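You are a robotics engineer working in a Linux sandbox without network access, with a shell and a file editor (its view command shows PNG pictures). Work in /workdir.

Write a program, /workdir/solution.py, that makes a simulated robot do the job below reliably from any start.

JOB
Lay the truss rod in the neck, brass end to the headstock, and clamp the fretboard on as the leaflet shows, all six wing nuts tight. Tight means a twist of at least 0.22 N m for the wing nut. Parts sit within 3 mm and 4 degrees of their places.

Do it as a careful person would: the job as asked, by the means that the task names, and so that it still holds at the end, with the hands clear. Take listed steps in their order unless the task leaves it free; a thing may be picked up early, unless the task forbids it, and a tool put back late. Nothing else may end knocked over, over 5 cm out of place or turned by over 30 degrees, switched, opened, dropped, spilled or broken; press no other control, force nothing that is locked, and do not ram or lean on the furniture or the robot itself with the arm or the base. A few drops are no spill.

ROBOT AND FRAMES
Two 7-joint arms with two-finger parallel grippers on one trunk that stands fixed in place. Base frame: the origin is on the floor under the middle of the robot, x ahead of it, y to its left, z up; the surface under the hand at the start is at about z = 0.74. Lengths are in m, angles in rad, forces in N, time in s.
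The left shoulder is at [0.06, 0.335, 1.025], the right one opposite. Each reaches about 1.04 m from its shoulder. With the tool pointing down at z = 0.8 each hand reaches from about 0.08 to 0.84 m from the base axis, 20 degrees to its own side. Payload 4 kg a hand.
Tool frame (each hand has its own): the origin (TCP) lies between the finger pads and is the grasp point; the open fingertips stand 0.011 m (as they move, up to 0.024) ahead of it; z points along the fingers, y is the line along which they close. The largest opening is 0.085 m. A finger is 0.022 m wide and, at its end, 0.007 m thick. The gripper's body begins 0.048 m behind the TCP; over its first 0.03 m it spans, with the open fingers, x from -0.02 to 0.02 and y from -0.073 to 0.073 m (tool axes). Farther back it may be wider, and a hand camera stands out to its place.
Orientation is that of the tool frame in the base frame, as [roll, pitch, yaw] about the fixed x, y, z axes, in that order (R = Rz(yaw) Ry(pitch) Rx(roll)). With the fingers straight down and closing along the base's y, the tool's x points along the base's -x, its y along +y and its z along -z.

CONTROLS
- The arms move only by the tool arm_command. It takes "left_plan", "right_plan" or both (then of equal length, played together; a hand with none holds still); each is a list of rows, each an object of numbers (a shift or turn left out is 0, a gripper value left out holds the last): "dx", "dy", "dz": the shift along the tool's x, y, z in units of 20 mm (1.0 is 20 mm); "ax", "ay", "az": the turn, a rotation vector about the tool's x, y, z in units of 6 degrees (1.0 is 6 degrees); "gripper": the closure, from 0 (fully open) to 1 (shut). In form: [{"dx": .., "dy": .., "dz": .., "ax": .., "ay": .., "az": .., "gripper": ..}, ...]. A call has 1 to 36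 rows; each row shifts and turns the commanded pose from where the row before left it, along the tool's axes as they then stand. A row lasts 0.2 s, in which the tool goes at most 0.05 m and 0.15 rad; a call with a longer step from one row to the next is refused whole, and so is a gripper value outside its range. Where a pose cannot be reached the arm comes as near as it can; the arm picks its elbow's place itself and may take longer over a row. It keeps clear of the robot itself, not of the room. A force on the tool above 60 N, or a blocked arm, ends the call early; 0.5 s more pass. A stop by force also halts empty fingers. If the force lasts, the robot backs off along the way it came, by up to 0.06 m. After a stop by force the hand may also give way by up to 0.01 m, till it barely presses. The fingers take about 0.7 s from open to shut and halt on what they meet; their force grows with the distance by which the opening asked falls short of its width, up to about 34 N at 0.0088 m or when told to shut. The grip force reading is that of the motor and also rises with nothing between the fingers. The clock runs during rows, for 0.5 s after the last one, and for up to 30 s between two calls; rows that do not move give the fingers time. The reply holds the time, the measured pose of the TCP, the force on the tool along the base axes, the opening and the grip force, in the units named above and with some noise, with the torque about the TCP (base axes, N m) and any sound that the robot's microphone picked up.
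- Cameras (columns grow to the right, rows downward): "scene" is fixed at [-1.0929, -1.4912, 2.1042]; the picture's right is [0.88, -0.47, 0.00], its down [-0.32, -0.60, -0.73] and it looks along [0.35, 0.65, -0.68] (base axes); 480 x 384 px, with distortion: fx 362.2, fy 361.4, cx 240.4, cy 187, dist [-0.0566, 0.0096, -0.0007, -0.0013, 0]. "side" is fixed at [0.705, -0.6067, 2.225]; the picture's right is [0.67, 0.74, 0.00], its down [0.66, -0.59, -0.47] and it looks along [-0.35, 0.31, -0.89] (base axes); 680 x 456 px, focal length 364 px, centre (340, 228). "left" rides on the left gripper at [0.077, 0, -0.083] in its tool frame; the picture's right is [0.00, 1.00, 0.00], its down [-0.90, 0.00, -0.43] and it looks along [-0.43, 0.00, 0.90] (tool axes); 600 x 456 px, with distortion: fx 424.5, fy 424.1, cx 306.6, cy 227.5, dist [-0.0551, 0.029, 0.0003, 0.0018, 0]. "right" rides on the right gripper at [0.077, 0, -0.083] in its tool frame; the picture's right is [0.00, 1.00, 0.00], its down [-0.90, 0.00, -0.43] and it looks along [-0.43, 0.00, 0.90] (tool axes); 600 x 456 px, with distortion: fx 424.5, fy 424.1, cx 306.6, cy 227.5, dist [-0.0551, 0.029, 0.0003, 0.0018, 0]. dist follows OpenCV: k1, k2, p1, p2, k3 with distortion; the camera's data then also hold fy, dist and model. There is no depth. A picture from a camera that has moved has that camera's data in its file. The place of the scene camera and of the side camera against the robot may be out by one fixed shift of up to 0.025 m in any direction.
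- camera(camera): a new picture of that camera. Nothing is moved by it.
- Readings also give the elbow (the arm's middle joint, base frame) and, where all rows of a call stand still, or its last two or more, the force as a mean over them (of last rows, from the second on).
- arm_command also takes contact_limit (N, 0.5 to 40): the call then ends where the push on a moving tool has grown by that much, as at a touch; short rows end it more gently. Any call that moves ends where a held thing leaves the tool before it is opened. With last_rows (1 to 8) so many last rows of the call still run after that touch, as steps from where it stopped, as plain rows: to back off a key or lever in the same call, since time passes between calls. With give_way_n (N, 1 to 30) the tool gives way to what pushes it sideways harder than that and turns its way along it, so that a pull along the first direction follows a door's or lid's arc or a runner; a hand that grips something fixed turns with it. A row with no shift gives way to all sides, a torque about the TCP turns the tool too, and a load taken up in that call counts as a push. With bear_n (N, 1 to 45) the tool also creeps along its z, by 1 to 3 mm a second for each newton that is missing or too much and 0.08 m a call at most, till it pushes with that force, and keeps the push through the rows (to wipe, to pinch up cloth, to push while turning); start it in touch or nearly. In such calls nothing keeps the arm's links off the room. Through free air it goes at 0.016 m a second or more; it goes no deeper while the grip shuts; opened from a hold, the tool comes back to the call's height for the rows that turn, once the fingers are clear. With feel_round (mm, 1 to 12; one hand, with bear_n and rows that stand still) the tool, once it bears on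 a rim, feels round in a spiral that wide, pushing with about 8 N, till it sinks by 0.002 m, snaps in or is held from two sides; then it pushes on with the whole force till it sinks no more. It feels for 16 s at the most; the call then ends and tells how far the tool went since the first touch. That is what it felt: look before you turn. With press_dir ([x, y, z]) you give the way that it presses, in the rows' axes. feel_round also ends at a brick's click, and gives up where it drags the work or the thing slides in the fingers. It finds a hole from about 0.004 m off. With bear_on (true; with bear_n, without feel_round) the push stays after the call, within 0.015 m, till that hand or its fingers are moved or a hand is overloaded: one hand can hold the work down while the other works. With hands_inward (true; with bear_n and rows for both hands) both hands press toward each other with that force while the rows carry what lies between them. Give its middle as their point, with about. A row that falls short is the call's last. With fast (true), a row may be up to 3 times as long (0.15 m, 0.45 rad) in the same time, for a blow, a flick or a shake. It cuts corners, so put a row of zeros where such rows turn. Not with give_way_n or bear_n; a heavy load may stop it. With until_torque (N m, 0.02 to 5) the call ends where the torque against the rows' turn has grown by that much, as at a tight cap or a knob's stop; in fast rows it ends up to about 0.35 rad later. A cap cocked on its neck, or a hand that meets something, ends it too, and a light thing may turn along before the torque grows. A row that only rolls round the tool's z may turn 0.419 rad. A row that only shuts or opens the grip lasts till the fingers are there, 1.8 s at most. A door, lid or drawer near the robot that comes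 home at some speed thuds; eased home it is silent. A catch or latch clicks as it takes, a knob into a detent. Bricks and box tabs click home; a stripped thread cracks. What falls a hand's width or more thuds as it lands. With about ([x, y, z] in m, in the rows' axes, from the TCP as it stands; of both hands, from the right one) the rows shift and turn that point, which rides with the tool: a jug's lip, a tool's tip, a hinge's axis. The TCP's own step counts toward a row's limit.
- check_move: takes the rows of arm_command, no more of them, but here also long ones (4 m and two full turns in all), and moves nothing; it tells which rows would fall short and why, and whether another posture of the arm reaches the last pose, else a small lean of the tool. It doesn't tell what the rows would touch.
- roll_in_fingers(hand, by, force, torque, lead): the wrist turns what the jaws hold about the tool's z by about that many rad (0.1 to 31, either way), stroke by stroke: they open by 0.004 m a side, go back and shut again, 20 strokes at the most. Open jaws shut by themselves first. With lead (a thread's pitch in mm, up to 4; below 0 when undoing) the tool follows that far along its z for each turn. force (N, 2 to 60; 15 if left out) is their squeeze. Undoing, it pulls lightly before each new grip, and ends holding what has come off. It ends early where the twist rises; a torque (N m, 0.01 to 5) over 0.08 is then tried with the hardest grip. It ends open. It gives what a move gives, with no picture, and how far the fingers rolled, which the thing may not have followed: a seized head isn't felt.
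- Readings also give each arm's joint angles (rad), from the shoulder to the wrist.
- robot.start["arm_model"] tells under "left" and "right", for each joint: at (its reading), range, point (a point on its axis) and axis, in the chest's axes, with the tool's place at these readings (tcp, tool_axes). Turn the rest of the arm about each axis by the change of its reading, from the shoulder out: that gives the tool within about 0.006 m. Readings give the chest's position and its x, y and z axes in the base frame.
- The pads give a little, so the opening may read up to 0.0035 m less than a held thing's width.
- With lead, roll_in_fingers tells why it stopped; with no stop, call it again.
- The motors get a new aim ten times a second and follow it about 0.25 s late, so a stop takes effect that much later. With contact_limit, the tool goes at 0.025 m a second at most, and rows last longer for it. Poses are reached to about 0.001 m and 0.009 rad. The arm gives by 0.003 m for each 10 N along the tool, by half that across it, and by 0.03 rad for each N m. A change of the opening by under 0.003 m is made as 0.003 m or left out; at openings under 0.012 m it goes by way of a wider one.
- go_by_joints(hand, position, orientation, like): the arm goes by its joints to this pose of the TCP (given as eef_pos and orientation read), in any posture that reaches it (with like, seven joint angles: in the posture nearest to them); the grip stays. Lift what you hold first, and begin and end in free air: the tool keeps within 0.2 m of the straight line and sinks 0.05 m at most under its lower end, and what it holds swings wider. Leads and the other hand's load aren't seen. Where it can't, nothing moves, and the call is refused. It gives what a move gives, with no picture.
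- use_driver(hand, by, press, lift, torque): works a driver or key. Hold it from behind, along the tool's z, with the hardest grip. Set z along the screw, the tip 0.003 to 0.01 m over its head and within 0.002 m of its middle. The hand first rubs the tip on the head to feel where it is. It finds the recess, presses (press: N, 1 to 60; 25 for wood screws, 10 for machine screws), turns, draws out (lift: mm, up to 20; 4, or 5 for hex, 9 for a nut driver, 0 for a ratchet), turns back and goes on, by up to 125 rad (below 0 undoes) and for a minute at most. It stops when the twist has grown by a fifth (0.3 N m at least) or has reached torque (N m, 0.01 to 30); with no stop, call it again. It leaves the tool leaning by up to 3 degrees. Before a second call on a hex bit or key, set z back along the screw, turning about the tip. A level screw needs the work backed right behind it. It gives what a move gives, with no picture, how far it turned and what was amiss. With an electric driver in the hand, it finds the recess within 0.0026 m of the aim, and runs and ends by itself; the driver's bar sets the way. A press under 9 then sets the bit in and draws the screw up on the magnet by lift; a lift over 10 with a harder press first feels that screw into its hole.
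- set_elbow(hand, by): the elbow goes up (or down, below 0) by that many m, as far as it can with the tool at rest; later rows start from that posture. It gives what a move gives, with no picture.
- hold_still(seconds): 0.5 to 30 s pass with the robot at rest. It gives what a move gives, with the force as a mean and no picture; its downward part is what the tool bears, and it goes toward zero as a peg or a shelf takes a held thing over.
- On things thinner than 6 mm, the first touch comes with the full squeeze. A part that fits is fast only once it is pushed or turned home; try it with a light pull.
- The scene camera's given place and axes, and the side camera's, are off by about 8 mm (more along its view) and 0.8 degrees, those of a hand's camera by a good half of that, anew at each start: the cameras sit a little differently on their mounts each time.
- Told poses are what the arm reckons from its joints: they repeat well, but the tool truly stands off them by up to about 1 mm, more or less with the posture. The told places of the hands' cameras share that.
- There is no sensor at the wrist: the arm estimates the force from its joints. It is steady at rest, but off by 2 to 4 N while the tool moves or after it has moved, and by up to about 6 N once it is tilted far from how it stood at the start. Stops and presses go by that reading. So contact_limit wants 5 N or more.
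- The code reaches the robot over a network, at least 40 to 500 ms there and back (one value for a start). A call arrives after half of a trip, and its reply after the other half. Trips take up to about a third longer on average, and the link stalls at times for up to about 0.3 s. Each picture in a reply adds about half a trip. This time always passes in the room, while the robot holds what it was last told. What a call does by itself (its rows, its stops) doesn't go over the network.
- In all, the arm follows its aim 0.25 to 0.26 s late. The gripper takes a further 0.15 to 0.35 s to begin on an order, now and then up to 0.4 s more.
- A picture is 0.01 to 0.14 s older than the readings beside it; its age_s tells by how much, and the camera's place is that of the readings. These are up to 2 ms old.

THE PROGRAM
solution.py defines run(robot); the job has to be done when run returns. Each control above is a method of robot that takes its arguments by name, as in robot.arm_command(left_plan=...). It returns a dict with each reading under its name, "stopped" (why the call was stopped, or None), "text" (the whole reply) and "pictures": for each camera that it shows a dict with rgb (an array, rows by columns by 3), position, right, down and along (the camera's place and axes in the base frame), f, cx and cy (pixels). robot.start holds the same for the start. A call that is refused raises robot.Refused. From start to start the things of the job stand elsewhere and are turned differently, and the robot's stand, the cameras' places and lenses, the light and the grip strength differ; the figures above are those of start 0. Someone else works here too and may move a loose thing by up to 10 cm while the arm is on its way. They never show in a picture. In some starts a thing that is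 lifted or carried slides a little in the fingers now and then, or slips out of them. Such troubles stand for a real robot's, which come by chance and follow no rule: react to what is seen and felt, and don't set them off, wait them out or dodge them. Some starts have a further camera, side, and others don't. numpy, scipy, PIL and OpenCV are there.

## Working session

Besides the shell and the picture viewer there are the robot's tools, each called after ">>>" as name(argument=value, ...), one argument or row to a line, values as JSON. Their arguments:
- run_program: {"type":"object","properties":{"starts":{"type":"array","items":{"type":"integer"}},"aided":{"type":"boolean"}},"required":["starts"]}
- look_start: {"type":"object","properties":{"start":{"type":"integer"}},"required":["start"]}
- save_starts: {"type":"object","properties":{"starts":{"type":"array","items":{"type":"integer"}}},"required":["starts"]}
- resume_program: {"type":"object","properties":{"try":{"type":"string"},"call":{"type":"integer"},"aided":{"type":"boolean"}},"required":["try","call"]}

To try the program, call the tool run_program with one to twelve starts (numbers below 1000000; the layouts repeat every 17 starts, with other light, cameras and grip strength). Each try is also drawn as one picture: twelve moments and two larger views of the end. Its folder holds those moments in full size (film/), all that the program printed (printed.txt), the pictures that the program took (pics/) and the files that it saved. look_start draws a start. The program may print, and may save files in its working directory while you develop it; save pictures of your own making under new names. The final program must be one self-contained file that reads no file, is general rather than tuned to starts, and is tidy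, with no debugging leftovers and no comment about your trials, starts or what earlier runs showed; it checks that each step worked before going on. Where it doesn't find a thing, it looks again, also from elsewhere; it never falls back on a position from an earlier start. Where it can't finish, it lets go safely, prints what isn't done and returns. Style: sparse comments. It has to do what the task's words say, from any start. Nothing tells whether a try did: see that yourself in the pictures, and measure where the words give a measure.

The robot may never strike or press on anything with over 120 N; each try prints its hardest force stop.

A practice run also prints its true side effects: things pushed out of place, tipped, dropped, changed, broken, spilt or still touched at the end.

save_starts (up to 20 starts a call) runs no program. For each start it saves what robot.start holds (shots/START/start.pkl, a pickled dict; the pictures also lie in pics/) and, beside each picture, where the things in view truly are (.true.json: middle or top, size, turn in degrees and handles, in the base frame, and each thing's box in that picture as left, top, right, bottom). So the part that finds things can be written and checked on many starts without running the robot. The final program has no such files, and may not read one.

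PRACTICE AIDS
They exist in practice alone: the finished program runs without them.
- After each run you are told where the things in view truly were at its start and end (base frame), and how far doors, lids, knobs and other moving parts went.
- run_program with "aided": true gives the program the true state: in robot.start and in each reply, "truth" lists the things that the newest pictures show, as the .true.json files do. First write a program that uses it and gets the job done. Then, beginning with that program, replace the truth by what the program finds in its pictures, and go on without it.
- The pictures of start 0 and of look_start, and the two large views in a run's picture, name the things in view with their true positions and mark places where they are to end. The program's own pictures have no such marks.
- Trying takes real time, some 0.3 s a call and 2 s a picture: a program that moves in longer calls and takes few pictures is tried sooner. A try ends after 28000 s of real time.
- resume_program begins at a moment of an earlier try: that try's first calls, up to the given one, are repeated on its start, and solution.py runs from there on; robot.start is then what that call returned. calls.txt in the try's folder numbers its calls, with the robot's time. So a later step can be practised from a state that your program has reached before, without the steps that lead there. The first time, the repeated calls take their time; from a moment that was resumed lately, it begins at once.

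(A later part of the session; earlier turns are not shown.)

View /workdir/view/a.png

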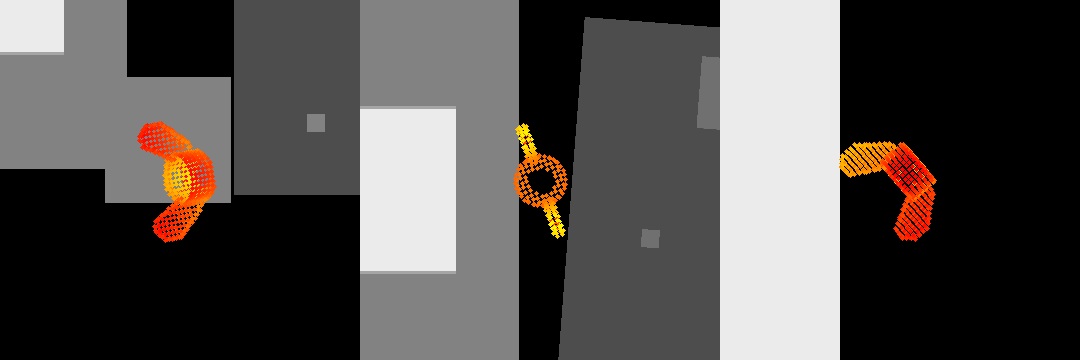

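```bash
cd /workdir; wc -l src/*; cat src/a_geometry.py src/b_views.py
```

```text
  170 src/a_geometry.py
  266 src/b_views.py
  158 src/c_parts.py
  293 src/d_find.py
  224 src/e_arm.py
  244 src/f_cell.py
  321 src/g_handle.py
  237 src/h_job.py
 1913 total
"""Lay a truss rod in a guitar neck and clamp the fretboard on. Lengths are in mm, angles in rad."""
import contextlib
import functools
import itertools
from collections import namedtuple

import cv2
import numpy as np
from scipy import ndimage
from scipy.spatial.transform import Rotation

X, Y, Z = np.eye(3)
DEG = np.pi / 180
DOWN = np.diag([-1.0, 1.0, -1.0])


class Trouble(Exception):
    """A step did not work."""


# ---------------------------------------------------------------- geometry

def rot(vector):
    return Rotation.from_rotvec(np.asarray(vector, float)).as_matrix()


def rotvec(matrix):
    return Rotation.from_matrix(matrix[:3, :3]).as_rotvec()


def frame(position=(0, 0, 0), axes=np.eye(3)):
    pose = np.eye(4)
    pose[:3, :3], pose[:3, 3] = axes, position
    return pose


def flat(x, y, z, yaw):
    return frame((x, y, z), rot(Z * yaw))


def inv(pose):
    return frame(-pose[:3, :3].T @ pose[:3, 3], pose[:3, :3].T)


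def carry(pose, points):
    return np.asarray(points, float) @ pose[:3, :3].T + pose[:3, 3]


def shifted(pose, shift):
    return frame(shift) @ pose


def nudged(pose, change):
    """The pose shifted and turned about its own origin, along the axes that it is given in."""
    return frame(pose[:3, 3] + change[:3], rot(change[3:]) @ pose[:3, :3])


def difference(pose, other):
    """The change by which other has to be nudged to become pose."""
    return np.r_[pose[:3, 3] - other[:3, 3], rotvec(pose[:3, :3] @ other[:3, :3].T)]


def heading(pose):
    return np.arctan2(pose[1, 0], pose[0, 0])


def wrap(angle, period=2 * np.pi):
    return (angle + period / 2) % period - period / 2


def norm(vectors):
    return np.linalg.norm(vectors, axis=-1)


def unit(vectors):
    vectors = np.asarray(vectors, float)
    return vectors / np.maximum(norm(vectors), 1e-9)[..., None]


def angle_between(a, b):
    return np.arccos(np.clip(unit(a) @ unit(b), -1, 1))


def swing(a, b):
    """The least rotation that takes direction a to direction b."""
    return rot(unit(np.cross(a, b)) * angle_between(a, b))


class Box:
    def __init__(self, low, high, pose=np.eye(4)):
        low, high = np.minimum(low, high), np.maximum(low, high)
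        self.half = (high - low) / 2
        self.pose = pose @ frame((low + high) / 2)

    def placed(self, pose):
        return Box(-self.half, self.half, pose @ self.pose)

    def distance(self, points):
        gap = np.abs(carry(inv(self.pose), points)) - self.half
        return norm(np.maximum(gap, 0)) + np.minimum(gap.max(-1), 0)

    def grown(self, margin):
        return Box(-self.half - margin, self.half + margin, self.pose)

    def corners(self):
        return carry(self.pose, self.half * list(itertools.product((-1, 1), repeat=3)))

    def surface(self, step):
        ticks = [np.linspace(-h, h, int(2 * h / step) + 2) for h in self.half]
        grid = np.stack(np.meshgrid(*ticks), -1).reshape(-1, 3)
        return carry(self.pose, grid[(np.abs(grid) >= self.half - 1e-6).any(1)])

    def hides(self, eye, points, margin=0.0):
        to_box = inv(self.pose)
        start = carry(to_box, eye)
        way = carry(to_box, points) - start
        way[np.abs(way) < 1e-9] = 1e-9
        a, b = (-self.half - margin - start) / way, (self.half + margin - start) / way
        enter, leave = np.minimum(a, b).max(1), np.maximum(a, b).min(1)
        return (enter < leave) & (enter < 1) & (leave > 0)


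class Obstacles:
    def __init__(self, boxes):
        self.boxes = boxes
        self.poses = np.array([inv(box.pose)[:3] for box in boxes])
        self.halves = np.array([box.half for box in boxes])

    def distances(self, points, chosen=slice(None)):
        local = self.poses[chosen, :, :3] @ points.T + self.poses[chosen, :, 3:]
        gap = np.abs(local) - self.halves[chosen, :, None]
        return np.linalg.norm(np.maximum(gap, 0), axis=1) + np.minimum(gap.max(1), 0)

    def gap(self, clouds, pose, far=25.0):
        """The least distance to point clouds that ride on pose, up to far."""
        for cloud in clouds:
            points = carry(pose, cloud)
            middle = points.mean(0, keepdims=True)
            near = self.distances(middle)[:, 0] < norm(points - middle).max() + far
            far = min(far, self.distances(points, near).min(initial=far))
        return far


def fingertip(opening):
    """How far the fingertips stand ahead of the TCP."""
    return 24 - 0.93 * (57.15 - np.sqrt(57.15 ** 2 - (opening / 2 - 5) ** 2))


def finger_boxes(opening):
    tip, side = fingertip(opening), opening / 2
    boxes = []
    for s in (-1, 1):
        boxes += [Box((-11, s * side, tip - 38), (11, s * (side + 7), tip)),
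                  Box((-8, s * (side + 6), tip - 42), (8, s * (side + 14), tip - 12)),
                  Box((-14, s * side, tip - 56), (14, s * (side + 22), tip - 40)),
                  Box((-20, s * side, tip - 85), (20, s * (side + 36), tip - 54))]
    return boxes


HAND_BODY = [Box((-22, -48, -80), (22, 48, -48)), Box((30, -28, -125), (108, 28, -68)),
             Box((-42, -48, -220), (42, 48, -76)), Box((-50, -50, -360), (50, 50, -220))]


@functools.lru_cache(None)
def hand_clouds(opening):
    """Points on the hand, the fingertips first."""
    boxes = finger_boxes(opening)
    return [np.concatenate([box.surface(4) for box in boxes[0::4] + boxes[1::4]]),
            np.concatenate([box.grown(1).surface(9) for box in boxes[2::4] + boxes[3::4]]),
            *(box.grown(2).surface(12) for box in HAND_BODY)]


# ---------------------------------------------------------------- pictures and edge fitting

MOUNT = frame((77, 0, -83), Rotation.from_euler("zy", (90, -25.5), degrees=True).as_matrix())

# Colour changes across an edge, in a picture that is balanced so that the bench is (1, 1, 1).
DARKER = np.array([-1, -1, -1]) / 3
LESS_RED = np.array([-1.0, 1, 0])
LESS_BLUE = np.array([1.0, 0, -1])
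LESS_YELLOW = np.array([0, -1.0, 1])
ANY = np.zeros(3)


class View:
    """A hand camera's picture. Its place follows the arm's calibration."""

    def __init__(self, arm, picture):
        self.arm, self.opening, self.rgb = arm, arm.opening, picture["rgb"]
        axes = np.array([picture["right"], picture["down"], picture["along"]], float).T
        self.told = frame(np.array(picture["position"]) * 1000 - arm.offset, rot(rotvec(axes))) @ inv(MOUNT)
        self.focal = np.array([picture["f"], picture.get("fy", picture["f"])])
        self.centre = np.array([picture["cx"], picture["cy"]])
        self.lens = np.array(picture.get("dist", np.zeros(5)), float)
        self.size = np.array(self.rgb.shape[1::-1])

    @property
    def tool(self):
        return self.arm.base @ self.told

    @property
    def camera(self):
        return self.tool @ self.arm.mount

    def image(self):
        """The picture against the bench's colour. A clipped channel is taken to be as bright as the next one."""
        image = self.rgb.astype(np.float32) / self.arm.bench_colour
        for k in (1, 0):
            clipped = (self.rgb[..., k] >= 250) & (self.rgb[..., 2] < 245)
            image[clipped, k] = image[clipped, k:k + 2].max(1)
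        return image

    def pixels(self, local):
        k1, k2, p1, p2, k3 = self.lens
        x, y = np.clip(local[..., :2] / np.maximum(local[..., 2:], 1), -2, 2).T
        r2 = x * x + y * y
        gain = 1 + r2 * (k1 + r2 * (k2 + r2 * k3))
        bent = np.array([x * gain + 2 * p1 * x * y + p2 * (r2 + 2 * x * x),
                         y * gain + 2 * p2 * x * y + p1 * (r2 + 2 * y * y)]).T
        return bent * self.focal + self.centre

    def project(self, points):
        return self.pixels(carry(inv(self.camera), points))

    def on_level(self, uv, z):
        """Where the ray through a pixel meets a level plane."""
        ray = np.r_[(uv - self.centre) / self.focal, 1]
        for _ in range(4):
            ray[:2] += (uv - self.pixels(ray * 100)) / self.focal
        ray = self.camera[:3, :3] @ ray
        return self.camera[:3, 3] + ray * (z - self.camera[2, 3]) / ray[2]

    def sees(self, points, blockers=(), border=4, fingers=True):
        uv = self.project(points)
        free = ((uv > border) & (uv < self.size - 1 - border)).all(-1)
        if fingers:
            blockers = [*blockers, *(box.placed(self.tool) for box in finger_boxes(self.opening))]
        for box in blockers:
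            free[free] = ~box.hides(self.camera[:3, 3], points[free], 1.2)
        return free

    def free_mask(self, blockers=()):
        """1 where the picture shows something other than the blockers and the hand's own fingers."""
        mask = np.zeros(self.rgb.shape[:2], np.float32)
        mask[2:-2, 2:-2] = 1
        for box in [*blockers, *(box.placed(self.tool) for box in finger_boxes(self.opening))]:
            local = carry(inv(self.camera), box.grown(2).surface(max(box.half) / 2))
            if (local[:, 2] > 15).any():
                cv2.fillConvexPoly(mask, cv2.convexHull(np.int32(self.pixels(local[local[:, 2] > 15]))), 0)
        return mask


def sample(image, uv):
    uv = uv.astype(np.float32)
    return cv2.remap(image, uv[..., 0], uv[..., 1], cv2.INTER_LINEAR, borderMode=cv2.BORDER_REPLICATE)


# Points on edges: the face's normal, the normal of the face beyond the edge, the colour change
# from the one to the other, and whether the edge counts only where it is an outline.
Edges = namedtuple("Edges", "point along face beyond colour outline")


def edges_at(points, along, face, beyond, colour, outline):
    columns = [np.broadcast_to(np.asarray(c, float), points.shape) for c in (along, face, beyond, colour)]
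    return Edges(points, *columns, np.full(len(points), outline))


def line(a, b, face, beyond, colour, step=6.0, outline=False):
    a, b = np.array(a, float), np.array(b, float)
    count = max(2, int(norm(b - a) / step))
    points = a + (b - a) * ((np.arange(count) + 0.5) / count)[:, None]
    return edges_at(points, unit(b - a), face, beyond, colour, outline)


def ring(centre, radius, colour, hole=False, count=16, face=Z, outline=False):
    angles = np.arange(count) * 2 * np.pi / count
    out = np.c_[np.cos(angles), np.sin(angles), 0 * angles]
    return edges_at(np.add(centre, out * radius), np.cross(Z, out), face, -out if hole else out, colour, outline)


def polygon(corners, z, colour, step=6.0, face=Z, outline=False):
    """The rim of a level face whose corners run anticlockwise."""
    ends = [np.array([x, y, z], float) for x, y in corners]
    return join(*(line(a + unit(b - a) * 2, b - unit(b - a) * 2, face, unit(np.cross(b - a, Z)), colour, step, outline)
                  for a, b in zip(ends, ends[1:] + ends[:1])))


def rectangle(x0, x1, half):
    return [(x0, -half), (x1, -half), (x1, half), (x0, half)]


def flanks(eye, foot, length, radius, colour, step=2.0):
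    """The two outlines of an upright cylinder as seen from eye."""
    way = (eye - foot) * (1, 1, 0)
    cosine = min(radius / max(norm(way), 1e-6), 0.99)
    outs = [unit(way) * cosine + s * np.cross(Z, unit(way)) * np.sqrt(1 - cosine ** 2) for s in (-1, 1)]
    return join(*(line(foot + out * radius, foot + out * radius + Z * length, unit(way), out, colour, step)
                  for out in outs))


def join(*parts):
    return Edges(*(np.concatenate(column) for column in zip(*parts)))


def pick(edges, keep):
    return Edges(*(column[keep] for column in edges))


class Trace:
    """How strongly a picture shows a shape's edges near where a pose puts them. Without a pose the shape is the hand's."""

    def __init__(self, view, shape, pose, reach, blockers=()):
        self.view = view
        placed = view.tool if pose is None else pose
        eye = carry(inv(placed), view.camera[:3, 3])
        edges = shape(eye) if callable(shape) else shape
        sight = unit(eye - edges.point)
        front, behind = (sight * edges.face).sum(1), (sight * edges.beyond).sum(1)
        keep = np.where(edges.outline, front * behind < 0, front > 0.1)
        keep &= view.sees(carry(placed, edges.point), blockers, fingers=pose is not None)
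        edges, front, behind = pick(edges, keep), front[keep], behind[keep]
        self.edges, self.points = edges, edges.point
        if not len(self.points):
            return
        self.uv = view.project(carry(placed, edges.point))
        along = unit(view.project(carry(placed, edges.point + edges.along * 0.1)) - self.uv)
        outward = np.where((front > 0)[:, None], edges.beyond, edges.face)
        out = view.project(carry(placed, edges.point + outward * 0.1)) - self.uv
        self.across = along[:, ::-1] * (1, -1)
        self.across *= np.sign((self.across * out).sum(1))[:, None]
        self.offsets = np.arange(-2 * int(reach + 3), 2 * int(reach + 3) + 1) / 2
        image = view.image
        spots = self.uv[:, None] + self.across[:, None] * self.offsets[:, None]
        profile = sum(sample(image, spots + along[:, None] * k) for k in (-1, 0, 1)) / 3
        slope = 2 * ndimage.gaussian_filter1d(profile, 1.6, axis=1, order=1)
        signed = (slope * edges.colour[:, None]).sum(2)
        strength = np.where(edges.colour.any(1)[:, None], signed, norm(slope) / 1.7)
        self.strength = np.maximum(strength, 0)
        self.level = ndimage.gaussian_filter1d(profile.mean(2), 4, axis=1) + 0.25
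        self.settle(reach)

    def settle(self, reach):
        """Take the clearest edge near each point."""
        s = self.strength
        peak = np.zeros(s.shape, bool)
        peak[:, 2:-2] = (s[:, 2:-2] >= s[:, 1:-3]) & (s[:, 2:-2] > s[:, 3:-1])
        worth = s * peak * np.exp(-0.7 * (self.offsets / reach) ** 2) * (np.abs(self.offsets) <= reach)
        rows, best = np.arange(len(s)), np.clip(worth.argmax(1), 1, s.shape[1] - 2)
        a, b, c = s[rows, best - 1], s[rows, best], s[rows, best + 1]
        self.found = self.offsets[best] + np.clip(0.25 * (c - a) / np.maximum(2 * b - a - c, 1e-9), -0.25, 0.25)
        self.weight = np.clip((b / self.level[rows, best] - 0.008) / 0.03, 0, 1) * (worth.max(1) > 0)

    def travel(self, pose):
        """How far across their edges the points move in the picture if the shape has this pose."""
        uv = self.view.project(carry(self.view.tool if pose is None else pose, self.points))
        return ((uv - self.uv) * self.across).sum(1)

    def misses(self, pose):
        return self.travel(pose) - self.found

    def agreement(self, pose, within=1.2):
        return (np.abs(self.misses(pose)) < within) * np.minimum(2 * self.weight, 1)


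def traces(views, shape, pose, reach, blockers=()):
    made = (Trace(view, shape, pose, reach, blockers) for view in views)
    return [trace for trace in made if len(trace.points)]


def solve(misses, weights, spread, scale, start=None, rounds=4):
    """Robust least squares for parameters that are expected within spread of zero."""
    spread = np.asarray(spread, float)
    x = np.zeros(len(spread)) if start is None else start / np.maximum(spread, 1e-12)
    for _ in range(rounds):
        r = misses(x * spread)
        slopes = np.array([(misses((x + 1e-3 * e) * spread) - r) / 1e-3 if s else 0 * r
                           for e, s in zip(np.eye(len(x)), spread)]).T
        step = np.zeros(len(x))
        for _ in range(4):
            w = 0.5 * weights / (1 + ((r + slopes @ step) / scale) ** 2)
            step = np.linalg.solve(slopes.T @ (w[:, None] * slopes) + np.eye(len(x)), -slopes.T @ (w * r) - x)
        x += step
    return x * spread


def moved(pose, change, about):
    """The pose shifted along and turned round the axes of about."""
    return about @ frame(change[:3], rot(change[3:])) @ inv(about) @ pose


def search(views, shape, pose, span, blockers=(), about=None):
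    """The best pose on a grid of shifts and turns; span gives their extent along and round the axes of about."""
    about = pose if about is None else about
    found = traces(views, shape, pose, 4, blockers)
    if not found:
        return pose
    pixel = min(norm(view.camera[:3, 3] - pose[:3, 3]) for view in views) / views[0].focal[0]
    points = carry(inv(about) @ pose, np.concatenate([trace.points for trace in found]))
    levers = np.r_[1, 1, 1, [norm(np.cross(axis, points)).max() + 1 for axis in (X, Y, Z)]]
    moves, extent = np.diag(1 / levers)[np.nonzero(span)], (span * levers)[np.nonzero(span)]
    step = max(1.5 * pixel, extent.max() / 10)
    grid = np.array(list(itertools.product(*(np.arange(-(e // step), e // step + 1) * step for e in extent))))
    score = np.zeros(len(grid))
    for trace in traces(views, shape, pose, min(norm(extent) / pixel + 2, 70), blockers):
        slopes = np.array([trace.travel(moved(pose, move, about)) for move in moves])
        seen = np.minimum(trace.strength / trace.level / 0.06, 1)
        seen = ndimage.gaussian_filter1d(ndimage.maximum_filter1d(seen, 1 + 2 * int(step / pixel), axis=1), 1.5, axis=1)
        index = np.clip(np.round(2 * (grid @ slopes - trace.offsets[0])), 0, seen.shape[1] - 1).astype(int)
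        score += seen[np.arange(len(seen)), index].sum(1)
    return moved(pose, grid[np.argmax(score * (1 - 0.02 * norm(grid) / extent.max()))] @ moves, about)


def refine(views, shape, pose, spread, blockers=(), reaches=(5, 3, 2), about=None):
    """Fit a pose to the edges; spread is along and round the axes of about. Returns it with the edges' agreement."""
    about = pose if about is None else about
    change, found = np.zeros(6), []
    for reach in reaches:
        found = traces(views, shape, moved(pose, change, about), reach, blockers)
        if not found:
            return pose, 0.0
        change = solve(lambda c: np.concatenate([t.misses(moved(pose, c, about)) for t in found]),
                       np.concatenate([t.weight for t in found]), spread, reach / 4, change, 2)
    pose = moved(pose, change, about)
    return pose, agreement(found, pose)


def best(fits):
    return max(fits, key=lambda fit: fit[1])


def agreement(found, pose):
    """The share of the edges in view that agree, of those that run along the part or of the others if that is less."""
    agree = np.concatenate([t.agreement(pose) for t in found])
    along = np.concatenate([np.abs(t.edges.along[:, 0]) > 0.8 for t in found])
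    return min(agree.sum() / max(len(agree), 20), *((agree[kind].sum() + 2) / (kind.sum() + 2) for kind in (along, ~along)))
```

```bash
cd /workdir; cat src/c_parts.py src/d_find.py
```

```text
# ---------------------------------------------------------------- the parts
# A part's frame lies in the middle of its top face, with x along it (toward the headstock) and z up.

NECK_TOP = 47.5
PIN_HOLES = np.array([(-195.0, 12, 0), (195, -12, 0)])
CHANNEL = (-203.6, 222.8, 3.6)
PIN_TOP, BAR_TOP, STUD_TOP = 19.5, 42.0, 53.5
PITCH, LEAD_IN = 1.25, 3.6
STUDS = np.array([(x, y, STUD_TOP) for x in (-150, 0, 150) for y in (47, -47)], float)
TAPER = [(-235, -28.3), (235, -21), (235, 21), (-235, 28.3)]

NECK = join(polygon(rectangle(*CHANNEL)[::-1], 0, DARKER, 5),
            *(line((x, -2.2, 0), (x, 2.2, 0), Z, X * s, DARKER, 1) for x, s in ((CHANNEL[0], 1), (CHANNEL[1], -1))),
            *(ring(hole, 2.8, DARKER, hole=True, count=24) for hole in PIN_HOLES),
            pick(*(lambda e: (e, e.point[:, 0] < 234))(polygon(TAPER, 0, LESS_RED, 8, outline=True))))

FINGERS = join(*(part for s in (-1, 1) for part in (
    line((11, s * 43.9, -24), (11, s * 43.9, 4), X, -s * Y, DARKER, 2),
    line((11, s * 49, -24), (11, s * 49, -3), X, s * Y, DARKER, 2),
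    line((11, s * 44.8, -26.4), (11, s * 48.2, -26.4), X, -Z, DARKER, 0.7),
    line((10, s * 43.5, 8.7), (10, s * 48, 8.7), X, Z, -DARKER, 0.7),
    line((-5, s * 42.5, 10.8), (5, s * 42.5, 10.8), -s * Y, Z, -DARKER, 1.5),
    line((-11, s * 42.5, -18), (-11, s * 42.5, 4), -s * Y, -X, -DARKER, 2))))

JIG_BOXES = [Box((-256, -66, -NECK_TOP), (426, 66, -22)), Box((-235, -28, -22), (0, 28, 0)),
             Box((0, -24.6, -22), (235, 24.6, 0)), Box((235, -39, -22), (417, 39, 0))]
STUD_BOXES = [Box(stud - (4, 4, 76), stud + (4, 4, 0)) for stud in STUDS]
LEAFLET_BOXES = [Box((-216, -130, 0), (216, 3, 305), frame(axes=rot(X * 30 * DEG))), Box((-216, -195, 0), (216, -100, 100))]
REST_BOXES = [Box((-152, -35, -23), (152, 35, -14)), *(Box((x - 7, -33, -14), (x + 7, 33, -6)) for x in (-130, 130))]


def block(corners, height, colour, step):
    """The outline of a prism."""
    return join(polygon(corners, 0, colour, step, outline=True), polygon(corners, -height, colour, step, -Z, True))


def rod_edges(eye):
    across = unit((eye + Z * 4.5) * (0, 1, 1))
    parts = []
    for out in (np.cross(X, across), np.cross(across, X)):
        rim = np.sign(out) * (0, 1, 2.5) + out * 2 - Z * 4.5
        parts.append(line(rim - X * 196, rim + X * 186, across, out, LESS_BLUE, 5))
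    ends = ((-212.3, ANY, False), (-199.8, LESS_BLUE, False), (190.3, LESS_BLUE, False), (212.3, LESS_YELLOW, True))
    return join(*parts, *(line((x, -1.6, 0), (x, 1.6, 0), Z, X * np.sign(x), colour, 0.5, outline)
                          for x, colour, outline in ends))


def pin_edges(eye):
    ends = ((0, Z), (-30, -Z))
    return join(flanks(eye, -Z * 28.5, 27, 2.5, LESS_YELLOW, 1.0),
                *(ring(Z * z - face * depth, radius, LESS_YELLOW, face=face, outline=True)
                  for z, face in ends for depth, radius in ((0, 1.8), (1, 2.5))))


DOTS = [(x, 0) for x in (149.7, 89.6, 36.1, -11.6, -125.5, -155.6, -182.2)] + [(-73.5, 10), (-73.5, -10)]
FRETBOARD_EDGES = join(block(TAPER, 6, ANY, 12), *(ring((x, y, 0), 3.1, DARKER) for x, y in DOTS),
                       *(ring(hole, 2.9, ANY, hole=True) for hole in PIN_HOLES))
CAUL_EDGES = join(polygon(rectangle(-220, 220, 25), 0, DARKER),
                  *(ring(hole, 3.2, DARKER, hole=True, count=24) for hole in PIN_HOLES))
BAR_EDGES = join(block(rectangle(-62, 62, 12.4), 11.5, LESS_RED, 3),
                 *(ring((x, 0, 0), 4.85, DARKER, hole=True, count=24) for x in (-47, 47)))
BOARD_EDGES = join(block(rectangle(-85, 85, 70), 9, LESS_RED, 6),
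                   polygon([(-45, -60), (45, -60), (45, -36), (-45, -36)], 12, DARKER, 3))
BOARD_PINS = np.array([(-28.0, -48, 32), (28, -48, 32)])

# The wing nut's frame lies in the middle of its underside, with x along the wings.
WING = np.array([(8.5, 2.4), (11.5, 3.4), (19.3, 12.3), (19.3, 17.8), (16.3, 20.7), (12.6, 20.3), (6.6, 10)])
WING_HALF, HUB, BORE, HUB_TOP = 1.6, 8.3, 4.15, 10.0
HUB_FACES = ((0, -Z), (HUB_TOP, Z))
NUT_EDGES = join(
    *(line((s * a[0], t * WING_HALF, a[1]), (s * b[0], t * WING_HALF, b[1]), t * Y,
           unit((s * (b - a)[1], 0, (a - b)[0])), ANY, 1.5)
      for a, b in zip(WING, WING[1:]) for s in (-1, 1) for t in (-1, 1)),
    *(ring(Z * z, radius, ANY, radius == BORE, 32, face) for z, face in HUB_FACES for radius in (BORE, HUB)),
    *(edges_at(e.point, e.along, e.beyond, e.face, ANY, True)
      for e in (ring(Z * z, HUB, ANY, False, 32, face) for z, face in HUB_FACES)))


def nut_surface(step=1.6):
    """Evenly spread points on a wing nut, and their normals."""
    spots = []
    for a, b in itertools.product(np.arange(-19.6, 21, step), repeat=2):
        if BORE < np.hypot(a, b) < HUB:
            spots += [(a, b, z, *face) for z, face in HUB_FACES]
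        if cv2.pointPolygonTest(np.float32(WING), (abs(a), b), False) > 0 and (abs(a) > HUB or b > HUB_TOP):
            spots += [(a, s * WING_HALF, b, *(s * Y)) for s in (-1, 1)]
    for angle, z in itertools.product(np.arange(0, 2 * np.pi, step / HUB), np.arange(step / 2, HUB_TOP, step)):
        out = rot(Z * angle) @ X
        spots.append((*(out * HUB + Z * z), *out))
    for (a, b), s, y in itertools.product(zip(WING, WING[1:]), (-1, 1), (-step / 2, step / 2)):
        out = unit(b - a)[::-1] * (1, -1)
        spots += [(s * x, y, z, s * out[0], 0, out[1]) for x, z in np.linspace(a, b, round(norm(b - a) / step) + 1)[1:]]
    return np.hsplit(np.array(spots, np.float32), 2)


NUT_POINTS, NUT_NORMALS = nut_surface()

# Where the jaws may take a part: the line along which they close, how far below it the fingertips may reach,
# by how many degrees the hand may be turned against that line, for the jaws to pull the part straight,
# how steep the line may be, how much deeper the fingertips' corners go if they have to touch the bench,
# by how much less than the width the jaws may stand open on it, and how far the fingers may be set off sideways.
Pinch = namedtuple("Pinch", "point axis width depths cost skews slope sink play shifts", defaults=(0, (0,), 0.6, 0, 5, (0,)))


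def both_ways(degrees):
    return np.unique([degrees, np.negative(degrees)]) * DEG


class Part:
    def __init__(self, name, edges, boxes, pinches=(), leans=(0,), rolls=(0,), spare=12.0, cloud=None, proof=0.45):
        self.name, self.edges, self.boxes, self.pinches, self.spare = name, edges, boxes, pinches, spare
        self.proof = proof  # the share of its edges that must agree with a picture
        self.leans, self.rolls = both_ways(leans), both_ways(rolls)
        self.cloud = np.concatenate([box.surface(5) for box in boxes]) if cloud is None else cloud
        self.long = np.ptp(self.cloud[:, 0]) > 300

    def apart(self, pose, other):
        return norm(carry(pose, self.cloud) - carry(other, self.cloud)).max()


ROD = Part("truss rod", rod_edges, [Box((-212.5, -3, -9), (212.5, 3, 0))],
           [*(Pinch((x, 0, -4), Y, 6, (3.2, 2.3), abs(x) / 40) for x in (0, -15, 15)),
            *(Pinch((x, 0, -2), Y, 6, (2.3,), 2 + abs(x) / 40) for x in (-80, -40, 0, 40, 80))], (0, 10), (0, 4, 8, 12), proof=0.7)
FRETBOARD = Part("fretboard", FRETBOARD_EDGES, [Box((-235, -27, -6), (0, 27, 0)), Box((0, -23.5, -6), (235, 23.5, 0))],
                 [Pinch((x, 0, -2), Y, 49.3 - 0.031 * x, (10, 7, 3), abs(x + 25) / 40) for x in (-25, 22)], (0, 10, 20), spare=10)
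CAUL = Part("caul", CAUL_EDGES, [Box((-220, -25, -24), (220, 25, 0))],
            [Pinch((x, 0, -10), Y, 50, (12, 6)) for x in (-22, 22)], (0, 10, 20, 30), spare=10)
BAR = Part("clamp bar", BAR_EDGES, [Box((-62, -12.5, -12), (62, 12.5, 0))],
           [Pinch((x, 0, -3), Y, 25, (7.3, 6.3, 5), abs(x) / 40, (0, 15, 30, 45, 55)) for x in (0, -18, 18)], range(0, 51, 10), (0, 5))
PIN = Part("pin", pin_edges, [Box((-2.5, -2.5, -30), (2.5, 2.5, 0))],
           [*(Pinch((0, 0, -5), rot(Z * a * DEG) @ Y, 5, (10,)) for a in range(0, 180, 15)),
            *(Pinch((0, 0, z), Y, 5, (1.3,), sink=1.2) for z in (-4, -26))], range(0, 49, 8))
PIN_FLIP = frame(-Z * 30, rot(Y * np.pi))
BOARD = Part("nut board", BOARD_EDGES, [Box((-85, -70, -9), (85, 70, 0)), Box((-45, -60, 0), (45, -36, 12)),
                                        *(Box((x - 3, y - 3, 0), (x + 3, y + 3, 12)) for x in (-57.5, 0, 57.5) for y in (2, 46))])
BY_HUB = Pinch((0, 0, 7), Y, 17, (5.5, 4.5), 0, (0, 12))
BY_TIPS = [Pinch((0, 0, 15), X, 39, (7.2, 5, 3), slope=0.18),
           *(Pinch((0, 0, 15.5), rot(Z * roll * DEG) @ X, 37.5, (7.1, 6.6), 0.3, slope=0.17, sink=1.2) for roll in (-20, 20))]
BY_ENDS = Pinch((0, 0, 10), Z, 18, (7.2, 5, 3), 0, (0, 12), play=10.5)
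NUT = Part("wing nut", NUT_EDGES, [Box((-7.5, -7.5, 0), (7.5, 7.5, 10)), Box((-19.5, -1.6, 9), (19.5, 1.6, 21)), Box((-14, -1.6, 3), (14, 1.6, 9))],
           [BY_HUB, *BY_TIPS, BY_ENDS], (0, 10, 20, 30, 36, 45, 54), (0, 8), cloud=NUT_POINTS[::3])


class Thing:
    def __init__(self, part, pose, vague=False):
        self.part, self.pose, self.vague, self.fitted = part, pose, vague, False

    @property
    def boxes(self):
        if self.vague:
            return [Box((-21, -21, -11), (21, 21, 15), frame(self.middle))]
        return [box.placed(self.pose) for box in self.part.boxes]

    @property
    def middle(self):
        return carry(self.pose, self.part.cloud.mean(0))


# ---------------------------------------------------------------- finding things

class Tints:
    """Colours as logarithms against the bench's."""

    def __init__(self, image):
        r, g, b = np.moveaxis(np.log(image + 0.015), -1, 0)
        self.red, self.yellow, self.light = r - g, g - b, g


class Map(Tints):
    """Views laid flat on a level plane."""

    def __init__(self, views, z, blockers=(), area=None, step=2.0):
        self.step = step
        self.points = np.stack(np.meshgrid(np.arange(200, 1020, step), np.arange(-800, 800, step), z, indexing="ij"), -1)[:, :, 0]
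        shape = self.points.shape[:2]
        image, best = np.ones((*shape, 3), np.float32), np.zeros(shape)
        for view in views:
            uv = view.project(self.points.reshape(-1, 3)).reshape(*shape, 2)
            eye = view.camera[:3, 3]
            worth = (sample(view.free_mask(blockers), uv) > 0.99) * (eye[2] - z) / norm(self.points - eye) ** 3
            blur = 0.4 * step * view.focal[0] / (eye[2] - z)
            image[worth > best] = sample(cv2.GaussianBlur(view.image, (0, 0), blur), uv)[worth > best]
            best = np.maximum(best, worth)
        super().__init__(image)
        self.seen = best > 0
        if area is not None:
            self.seen &= above(area, self.points)

    def match(self, likeness, outline, yaws, count=1, band=8.0):
        """The best places for an outline that is like that inside and unlike it in a band around, with their scores."""
        like = (likeness(self) * self.seen).astype(np.float32)
        half = int((norm(np.array(outline)).max() + band) / self.step) + 2

        def corners(yaw, middle):
            return [np.int32((np.array(outline) @ rot(Z * yaw)[:2, :2].T / self.step + middle)[:, ::-1] * 16)]

        def best_at(yaw):
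            inside = cv2.fillPoly(np.zeros((2 * half + 1,) * 2, np.uint8), corners(yaw, half), 1, shift=4)
            around = (cv2.distanceTransform(1 - inside, cv2.DIST_L2, 3) <= band / self.step) - inside
            kernel = np.float32(inside / inside.sum() - 0.5 * around / around.sum())
            score = cv2.filter2D(like, -1, kernel, borderType=cv2.BORDER_CONSTANT)
            return float(score.max()), yaw, np.unravel_index(score.argmax(), score.shape)

        found = []
        for _ in range(count):
            score, yaw, cell = max(map(best_at, yaws))
            found.append((flat(*self.points[cell], yaw), score))
            cv2.fillPoly(like, corners(yaw, cell), 0, shift=4)
        return found


def above(box, points):
    return box.distance(points * (1, 1, 0) + Z * box.pose[2, 3]) < 0


def bench_colour(views, bench):
    """The commonest colour in front of the robot."""
    points = np.array([(x, y, bench) for x in range(300, 900, 10) for y in range(-400, 400, 10)], float)
    colours = np.log(1.0 + np.concatenate([sample(v.rgb, v.project(points[v.sees(points)])[None])[0] for v in views]))
    spots = np.c_[np.diff(colours) / 0.04, colours[:, 1] / 0.15]
    near = norm(spots[::20, None] - spots) < 1
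    return np.exp(colours[near[near.sum(1).argmax()]].mean(0)).astype(np.float32)


def ramp(values, none, full):
    return np.clip((values - none) / (full - none), 0, 1)


def neck_like(m):
    return ramp(m.red, 0.1, 0.18) * ramp(m.red, 0.5, 0.4) * ramp(m.light, -0.85, -0.6) * ramp(m.yellow, -0.02, 0.04)


def bench_like(m):
    return ramp(np.abs(m.red), 0.1, 0.06) * ramp(np.abs(m.yellow), 0.14, 0.08) * ramp(m.light, -0.6, -0.45)


def paper_like(m):
    return ramp(m.yellow, -0.06, -0.14) * ramp(m.light, -0.5, -0.2)


def rod_like(m):
    return ramp(m.yellow, -0.15, -0.45) * ramp(m.red, -0.05, -0.25)


def fretboard_like(m):
    return ramp(m.light, -0.5, -0.75) * ramp(m.red, 0.05, 0.12) * ramp(m.red, 0.5, 0.4) * ramp(m.yellow, 0.08, 0.02)


def caul_like(m):
    around = cv2.GaussianBlur(np.clip(m.light, -0.3, 0.3), (0, 0), 40 / m.step)
    return bench_like(m) * ramp(m.light - around, -0.1, 0.2)


def board_like(m):
    return ramp(m.red, 0.05, 0.11) * ramp(m.red, 0.3, 0.25) * ramp(m.light, -0.15, -0.3) * ramp(m.yellow, -0.08, -0.03)


def bar_like(m):
    return ramp(m.red, 0.4, 0.6)


def steel_like(m):
    return ramp(m.yellow, -0.07, -0.17) * ramp(m.red, -0.35, -0.25) * ramp(m.red, 0.1, 0.0)


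def brass_like(m):
    return ramp(m.yellow, 0.35, 0.55) * ramp(m.red, 0.5, 0.4)


def find_bench(views, z):
    """The bench's top as a box."""
    m = Map(views, z, step=4.0)
    labels, _ = ndimage.label(ndimage.binary_opening((bench_like(m) > 0.5) & m.seen, iterations=2))
    points = m.points[labels == np.bincount(labels.ravel())[1:].argmax() + 1]
    return Box(points.min(0) - Z * 100, points.max(0))


def find_jig(views, z):
    m = Map(views, z + NECK_TOP)
    side = [(-235, 28), (235, 21), (273, 38), (387, 38), (417, 12)]
    body = side + [(x, -y) for x, y in side[::-1]]
    pose, score = m.match(neck_like, body, np.pi / 2 + np.arange(-12, 12.1, 1.5) * DEG)[0]
    return pose if score > 0.3 else None


def find_leaflet(views, bench):
    """The pose of the leaflet's lower edge."""
    m = Map(views, bench.corners()[-1, 2], area=bench)
    pose, score = m.match(paper_like, rectangle(-210, 210, 10), np.pi / 2 + np.arange(-30, 31) * DEG)[0]
    return pose @ frame((0, 11, 0)) if score > 0.5 else None


def find_patches(views, likeness, z, areas, blockers, bench):
    """Where patches of some colour and of an area in that range lie on the bench, the best seen first."""
    found = []
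    for view in views:
        free = view.free_mask(blockers)
        like = likeness(Tints(cv2.GaussianBlur(view.image, (0, 0), 0.8))) * free > 0.5
        _, _, stats, middles = cv2.connectedComponentsWithStats(np.uint8(ndimage.binary_closing(like)))
        for (left, top, wide, high, pixels), uv in zip(stats[1:], middles[1:]):
            point = view.on_level(uv, z)
            way = view.camera[:3, 3] - point
            scale = norm(way) / view.focal[0]
            if areas[0] < pixels * scale ** 2 < areas[1] and max(wide, high) * scale < 75 and above(bench.grown(-6), point):
                whole = free[max(top - 2, 0):top + high + 2, max(left - 2, 0):left + wide + 2].all()
                found.append((norm(way) / unit(way)[2] ** 2 * (1 if whole else 3), point))
    points = []
    for _, point in sorted(found, key=lambda item: item[0]):
        if all(norm(point - other) > 20 for other in points):
            points.append(point)
    return points


def nut_maps(view, blockers):
    """+1 where a view shows bare steel and -1 where not, and twice the direction of its edges as cosine and sine."""
    image = cv2.GaussianBlur(view.image, (0, 0), 0.8)
    down, right = np.gradient(np.log(image + 0.15), axis=(0, 1))
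    strength = (down ** 2 + right ** 2).mean(2) + 0.012 ** 2
    steel = (2 * steel_like(Tints(image)) - 1) * view.free_mask(blockers)
    return np.dstack([steel, (down ** 2 - right ** 2).mean(2) / strength, -2 * (down * right).mean(2) / strength])


def nut_scores(view, maps, places, axes):
    """How well nut poses explain a picture's steel and edges. Faces that mirror the bench do not look like steel."""
    sight = np.einsum("ni,nij->nj", unit(view.camera[:3, 3] - places), axes).astype(np.float32)
    middle, edges = places.mean(0), NUT_EDGES
    slopes = np.float32(axes.transpose(0, 2, 1) @ (view.project(middle + np.eye(3)) - view.project(middle - np.eye(3))) / 2)
    origins, normals = np.float32(view.project(places)[:, None]), NUT_NORMALS[::3]
    facing = sight @ normals.T
    upward = 2 * facing * (axes[:, 2] @ normals.T) - (sight * axes[:, 2]).sum(1)[:, None]
    steel = sample(maps[..., 0], origins + NUT_POINTS[::3] @ slopes) * np.maximum(facing, 0) * ramp(upward, -0.25, 0.15)
    front, behind = sight @ edges.face.T, sight @ edges.beyond.T
    u, v = np.moveaxis(np.float32(edges.along) @ slopes, -1, 0)
    cosine, sine = np.moveaxis(sample(maps[..., 1:], origins + np.float32(edges.point) @ slopes), -1, 0)
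    along = (cosine * (u * u - v * v) + sine * 2 * u * v) / (u * u + v * v + 1)
    return STEELW * steel.sum(1) + (along * np.where(edges.outline, front * behind < 0, front > 0.1)).sum(1)

STEELW = 1.0
# The ways in which a nut rests, as roll and tilt in degrees.
NUT_LIES = [[(0, 90), (-20, 90), (20, 90)], [(0, 0), (0, 180)], [(0, 120), (0, 120), (0, 145), (0, 70)]]


def search_nut(views, maps, point, floors, lies, chance):
    """Search a wing nut's poses about a point, beginning with those lies. Returns the best."""
    count = 6000
    angles = np.c_[chance.choice(lies, count) + chance.normal(size=(count, 2)) * 3, chance.uniform(0, 360, count)]
    turns = Rotation.from_euler("zxz", angles, degrees=True)
    middles = point + chance.normal(size=(count, 3)) * 3.5
    middles[:, 2] = chance.choice(floors, count) - (turns.as_matrix()[:, 2] @ (NUT.cloud - Z * 10).T).min(1)
    for generation in range(14):
        width, axes = 0.75 ** generation, turns.as_matrix()
        places = middles - 10 * axes[:, :, 2]
        scores = sum(nut_scores(view, cv2.GaussianBlur(seen, (0, 0), 0.7 + 2.3 * width), places, axes) for view, seen in zip(views, maps))
        lowest = places[:, 2] + (axes[:, 2] @ NUT.cloud.T).min(1)
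        order = np.argsort(2 * np.maximum(np.abs(lowest[:, None] - floors).min(1) - 1, 0) - scores / len(views))
        pose = frame(places[order[0]], axes[order[0]])
        parents = np.repeat(order[:max(10, int(150 * width))], 10 if generation < 5 else 20)
        steps = chance.normal(size=(len(parents), 6)) * width * (np.diff(parents, prepend=-1) == 0)[:, None]
        turns, middles = Rotation.from_rotvec(0.2 * steps[:, 3:]) * turns[parents], middles[parents] + 2 * steps[:, :3]
    return pose


def afloat(pose, floors):
    """How far a nut is above or below the nearest of the heights on which it may rest."""
    return min(carry(pose, NUT_POINTS)[:, 2].min() - 0.2 - floors, key=abs)


def rested(pose, floors, within):
    """A nut's pose with the errors taken out that it can't have if it stands or lies on something level."""
    axes, axis = pose[:3, :3], pose[:3, 2]
    for target in (Z, -Z, axis * (1, 1, 0)):
        if angle_between(axis, target) < within:
            axes = swing(axis, target) @ axes
    pose = frame(carry(pose, Z * 12) - 12 * axes[:, 2], axes)
    return shifted(pose, -Z * 0.7 * afloat(pose, floors)) if abs(afloat(pose, floors)) < 3 else pose


def fit_nut(views, point, floors, blockers=()):
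    """The pose of a wing nut near a point, and the agreement of its edges."""
    fits, chance, maps = [], np.random.default_rng(0), [nut_maps(view, blockers) for view in views]
    for _ in range(2):
        for lies in NUT_LIES:
            found = search_nut(views, maps, point, floors, lies, chance)
            for start in (found, rested(found, floors, 25 * DEG)):
                pose, share = refine(views, NUT_EDGES, start, (1, 1, 1, 0.1, 0.1, 0.1), reaches=(4, 3, 2))
                fits.append((pose, share - 0.05 * max(abs(afloat(pose, floors)) - 1.5, 0)))
        pose, share = best(fits)
        if share > 0.72:
            break
    return rested(pose, floors, 8 * DEG), share


def fit_lying_pin(views, point, floors, blockers):
    fits = []
    for floor, yaw in itertools.product(floors, range(0, 180, 20)):
        middle = flat(*point[:2], floor + 2.5, yaw * DEG)
        start = search(views, PIN.edges, middle @ frame(X * 15, rot(Y * np.pi / 2)), (8, 8, 0, 0, 0, 0.2), blockers, middle)
        middle[:3, 3] = carry(start, -Z * 15)
        fits.append(refine(views, PIN.edges, start, (1, 1, 0.3, 0, 0.01, 0.1), blockers, about=middle))
    return best(fits)


# For each flat part: how many there are, its colour, its outline, and the heights at which its top may lie.
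LOOKS = [(BOARD, 1, board_like, rectangle(-85, 85, 70), (9,)),
         (ROD, 1, rod_like, rectangle(-196, 196, 3.5), (9, 30, 52)),
         (FRETBOARD, 1, fretboard_like, TAPER, (23, 6, 40, 60)),
         (CAUL, 1, caul_like, rectangle(-220, 220, 25), (24, 50, 82)),
         (BAR, 3, bar_like, rectangle(-62, 62, 12.5), (12, 36, 60, 95))]


def either_way(pose):
    return pose, pose @ flat(0, 0, 0, np.pi)


def fit_flat(views, part, pose, along, across, turn, blockers=()):
    pose = search(views, part.edges, pose, (along, across, 0, 0, 0, turn), blockers)
    if part.long:
        pose = search(views, part.edges, pose, (25, 0, 0, 0, 0, 0), blockers)
    return refine(views, part.edges, pose, (3, 3, 0.7, 0.002, 0.0007, 0.03), blockers)


def fit_askew(views, part, pose, blockers=()):
    """Fit a part that may have come to lie on something else."""
    fits, lever = [fit_flat(views, part, pose, 8, 8, 2 * DEG, blockers)], norm(part.cloud).max()
    for rise, tip in itertools.product((-10, 0, 10), (-12, 0, 12)):
        start = search(views, part.edges, pose @ frame(Z * rise, rot(Y * tip / lever)), (8, 8, 0, 0, 0, 6 / lever), blockers)
        if part.long:
            start = search(views, part.edges, start, (25, 0, 0, 0, 0, 0), blockers)
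        found, share = refine(views, part.edges, start, (3, 3, 5, 0.03, 6 / lever, 3 / lever), blockers, (8, 5, 3, 2))
        fits.append((found, share - 0.08))
    return best(fits)


def find_flat(views, maps, part, likeness, outline, yaw, count):
    """Poses of flat parts. They mostly lie along the jig, and level at the first map's height."""
    found, span = [], (10, 6, (1.5 if part.long else 4) * DEG)
    sweeps = ([np.arange(-10, 11)] if part.long else []) + [np.arange(-90, 90, 1.5 if part.long else 4)]
    for (rank, level), turns in ((item, turns) for item in enumerate(maps) for turns in sweeps):
        for start, score in level.match(likeness, outline, yaw + turns * DEG, count + 1):
            if score < 0.25 or any(norm(start[:2, 3] - other[:2, 3]) < 18 for other in found):
                continue
            pose, share = best(fit_flat(views, part, way, *span) for way in either_way(start))
            if share < part.proof and rank:
                pose, share = best(fit_askew(views, part, way) for way in either_way(start))
            if share > max(part.proof, 0.5) and all(norm(pose[:2, 3] - other[:2, 3]) > 15 for other in found):
                found.append(pose)
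            if len(found) == count:
                return found
    return found
```

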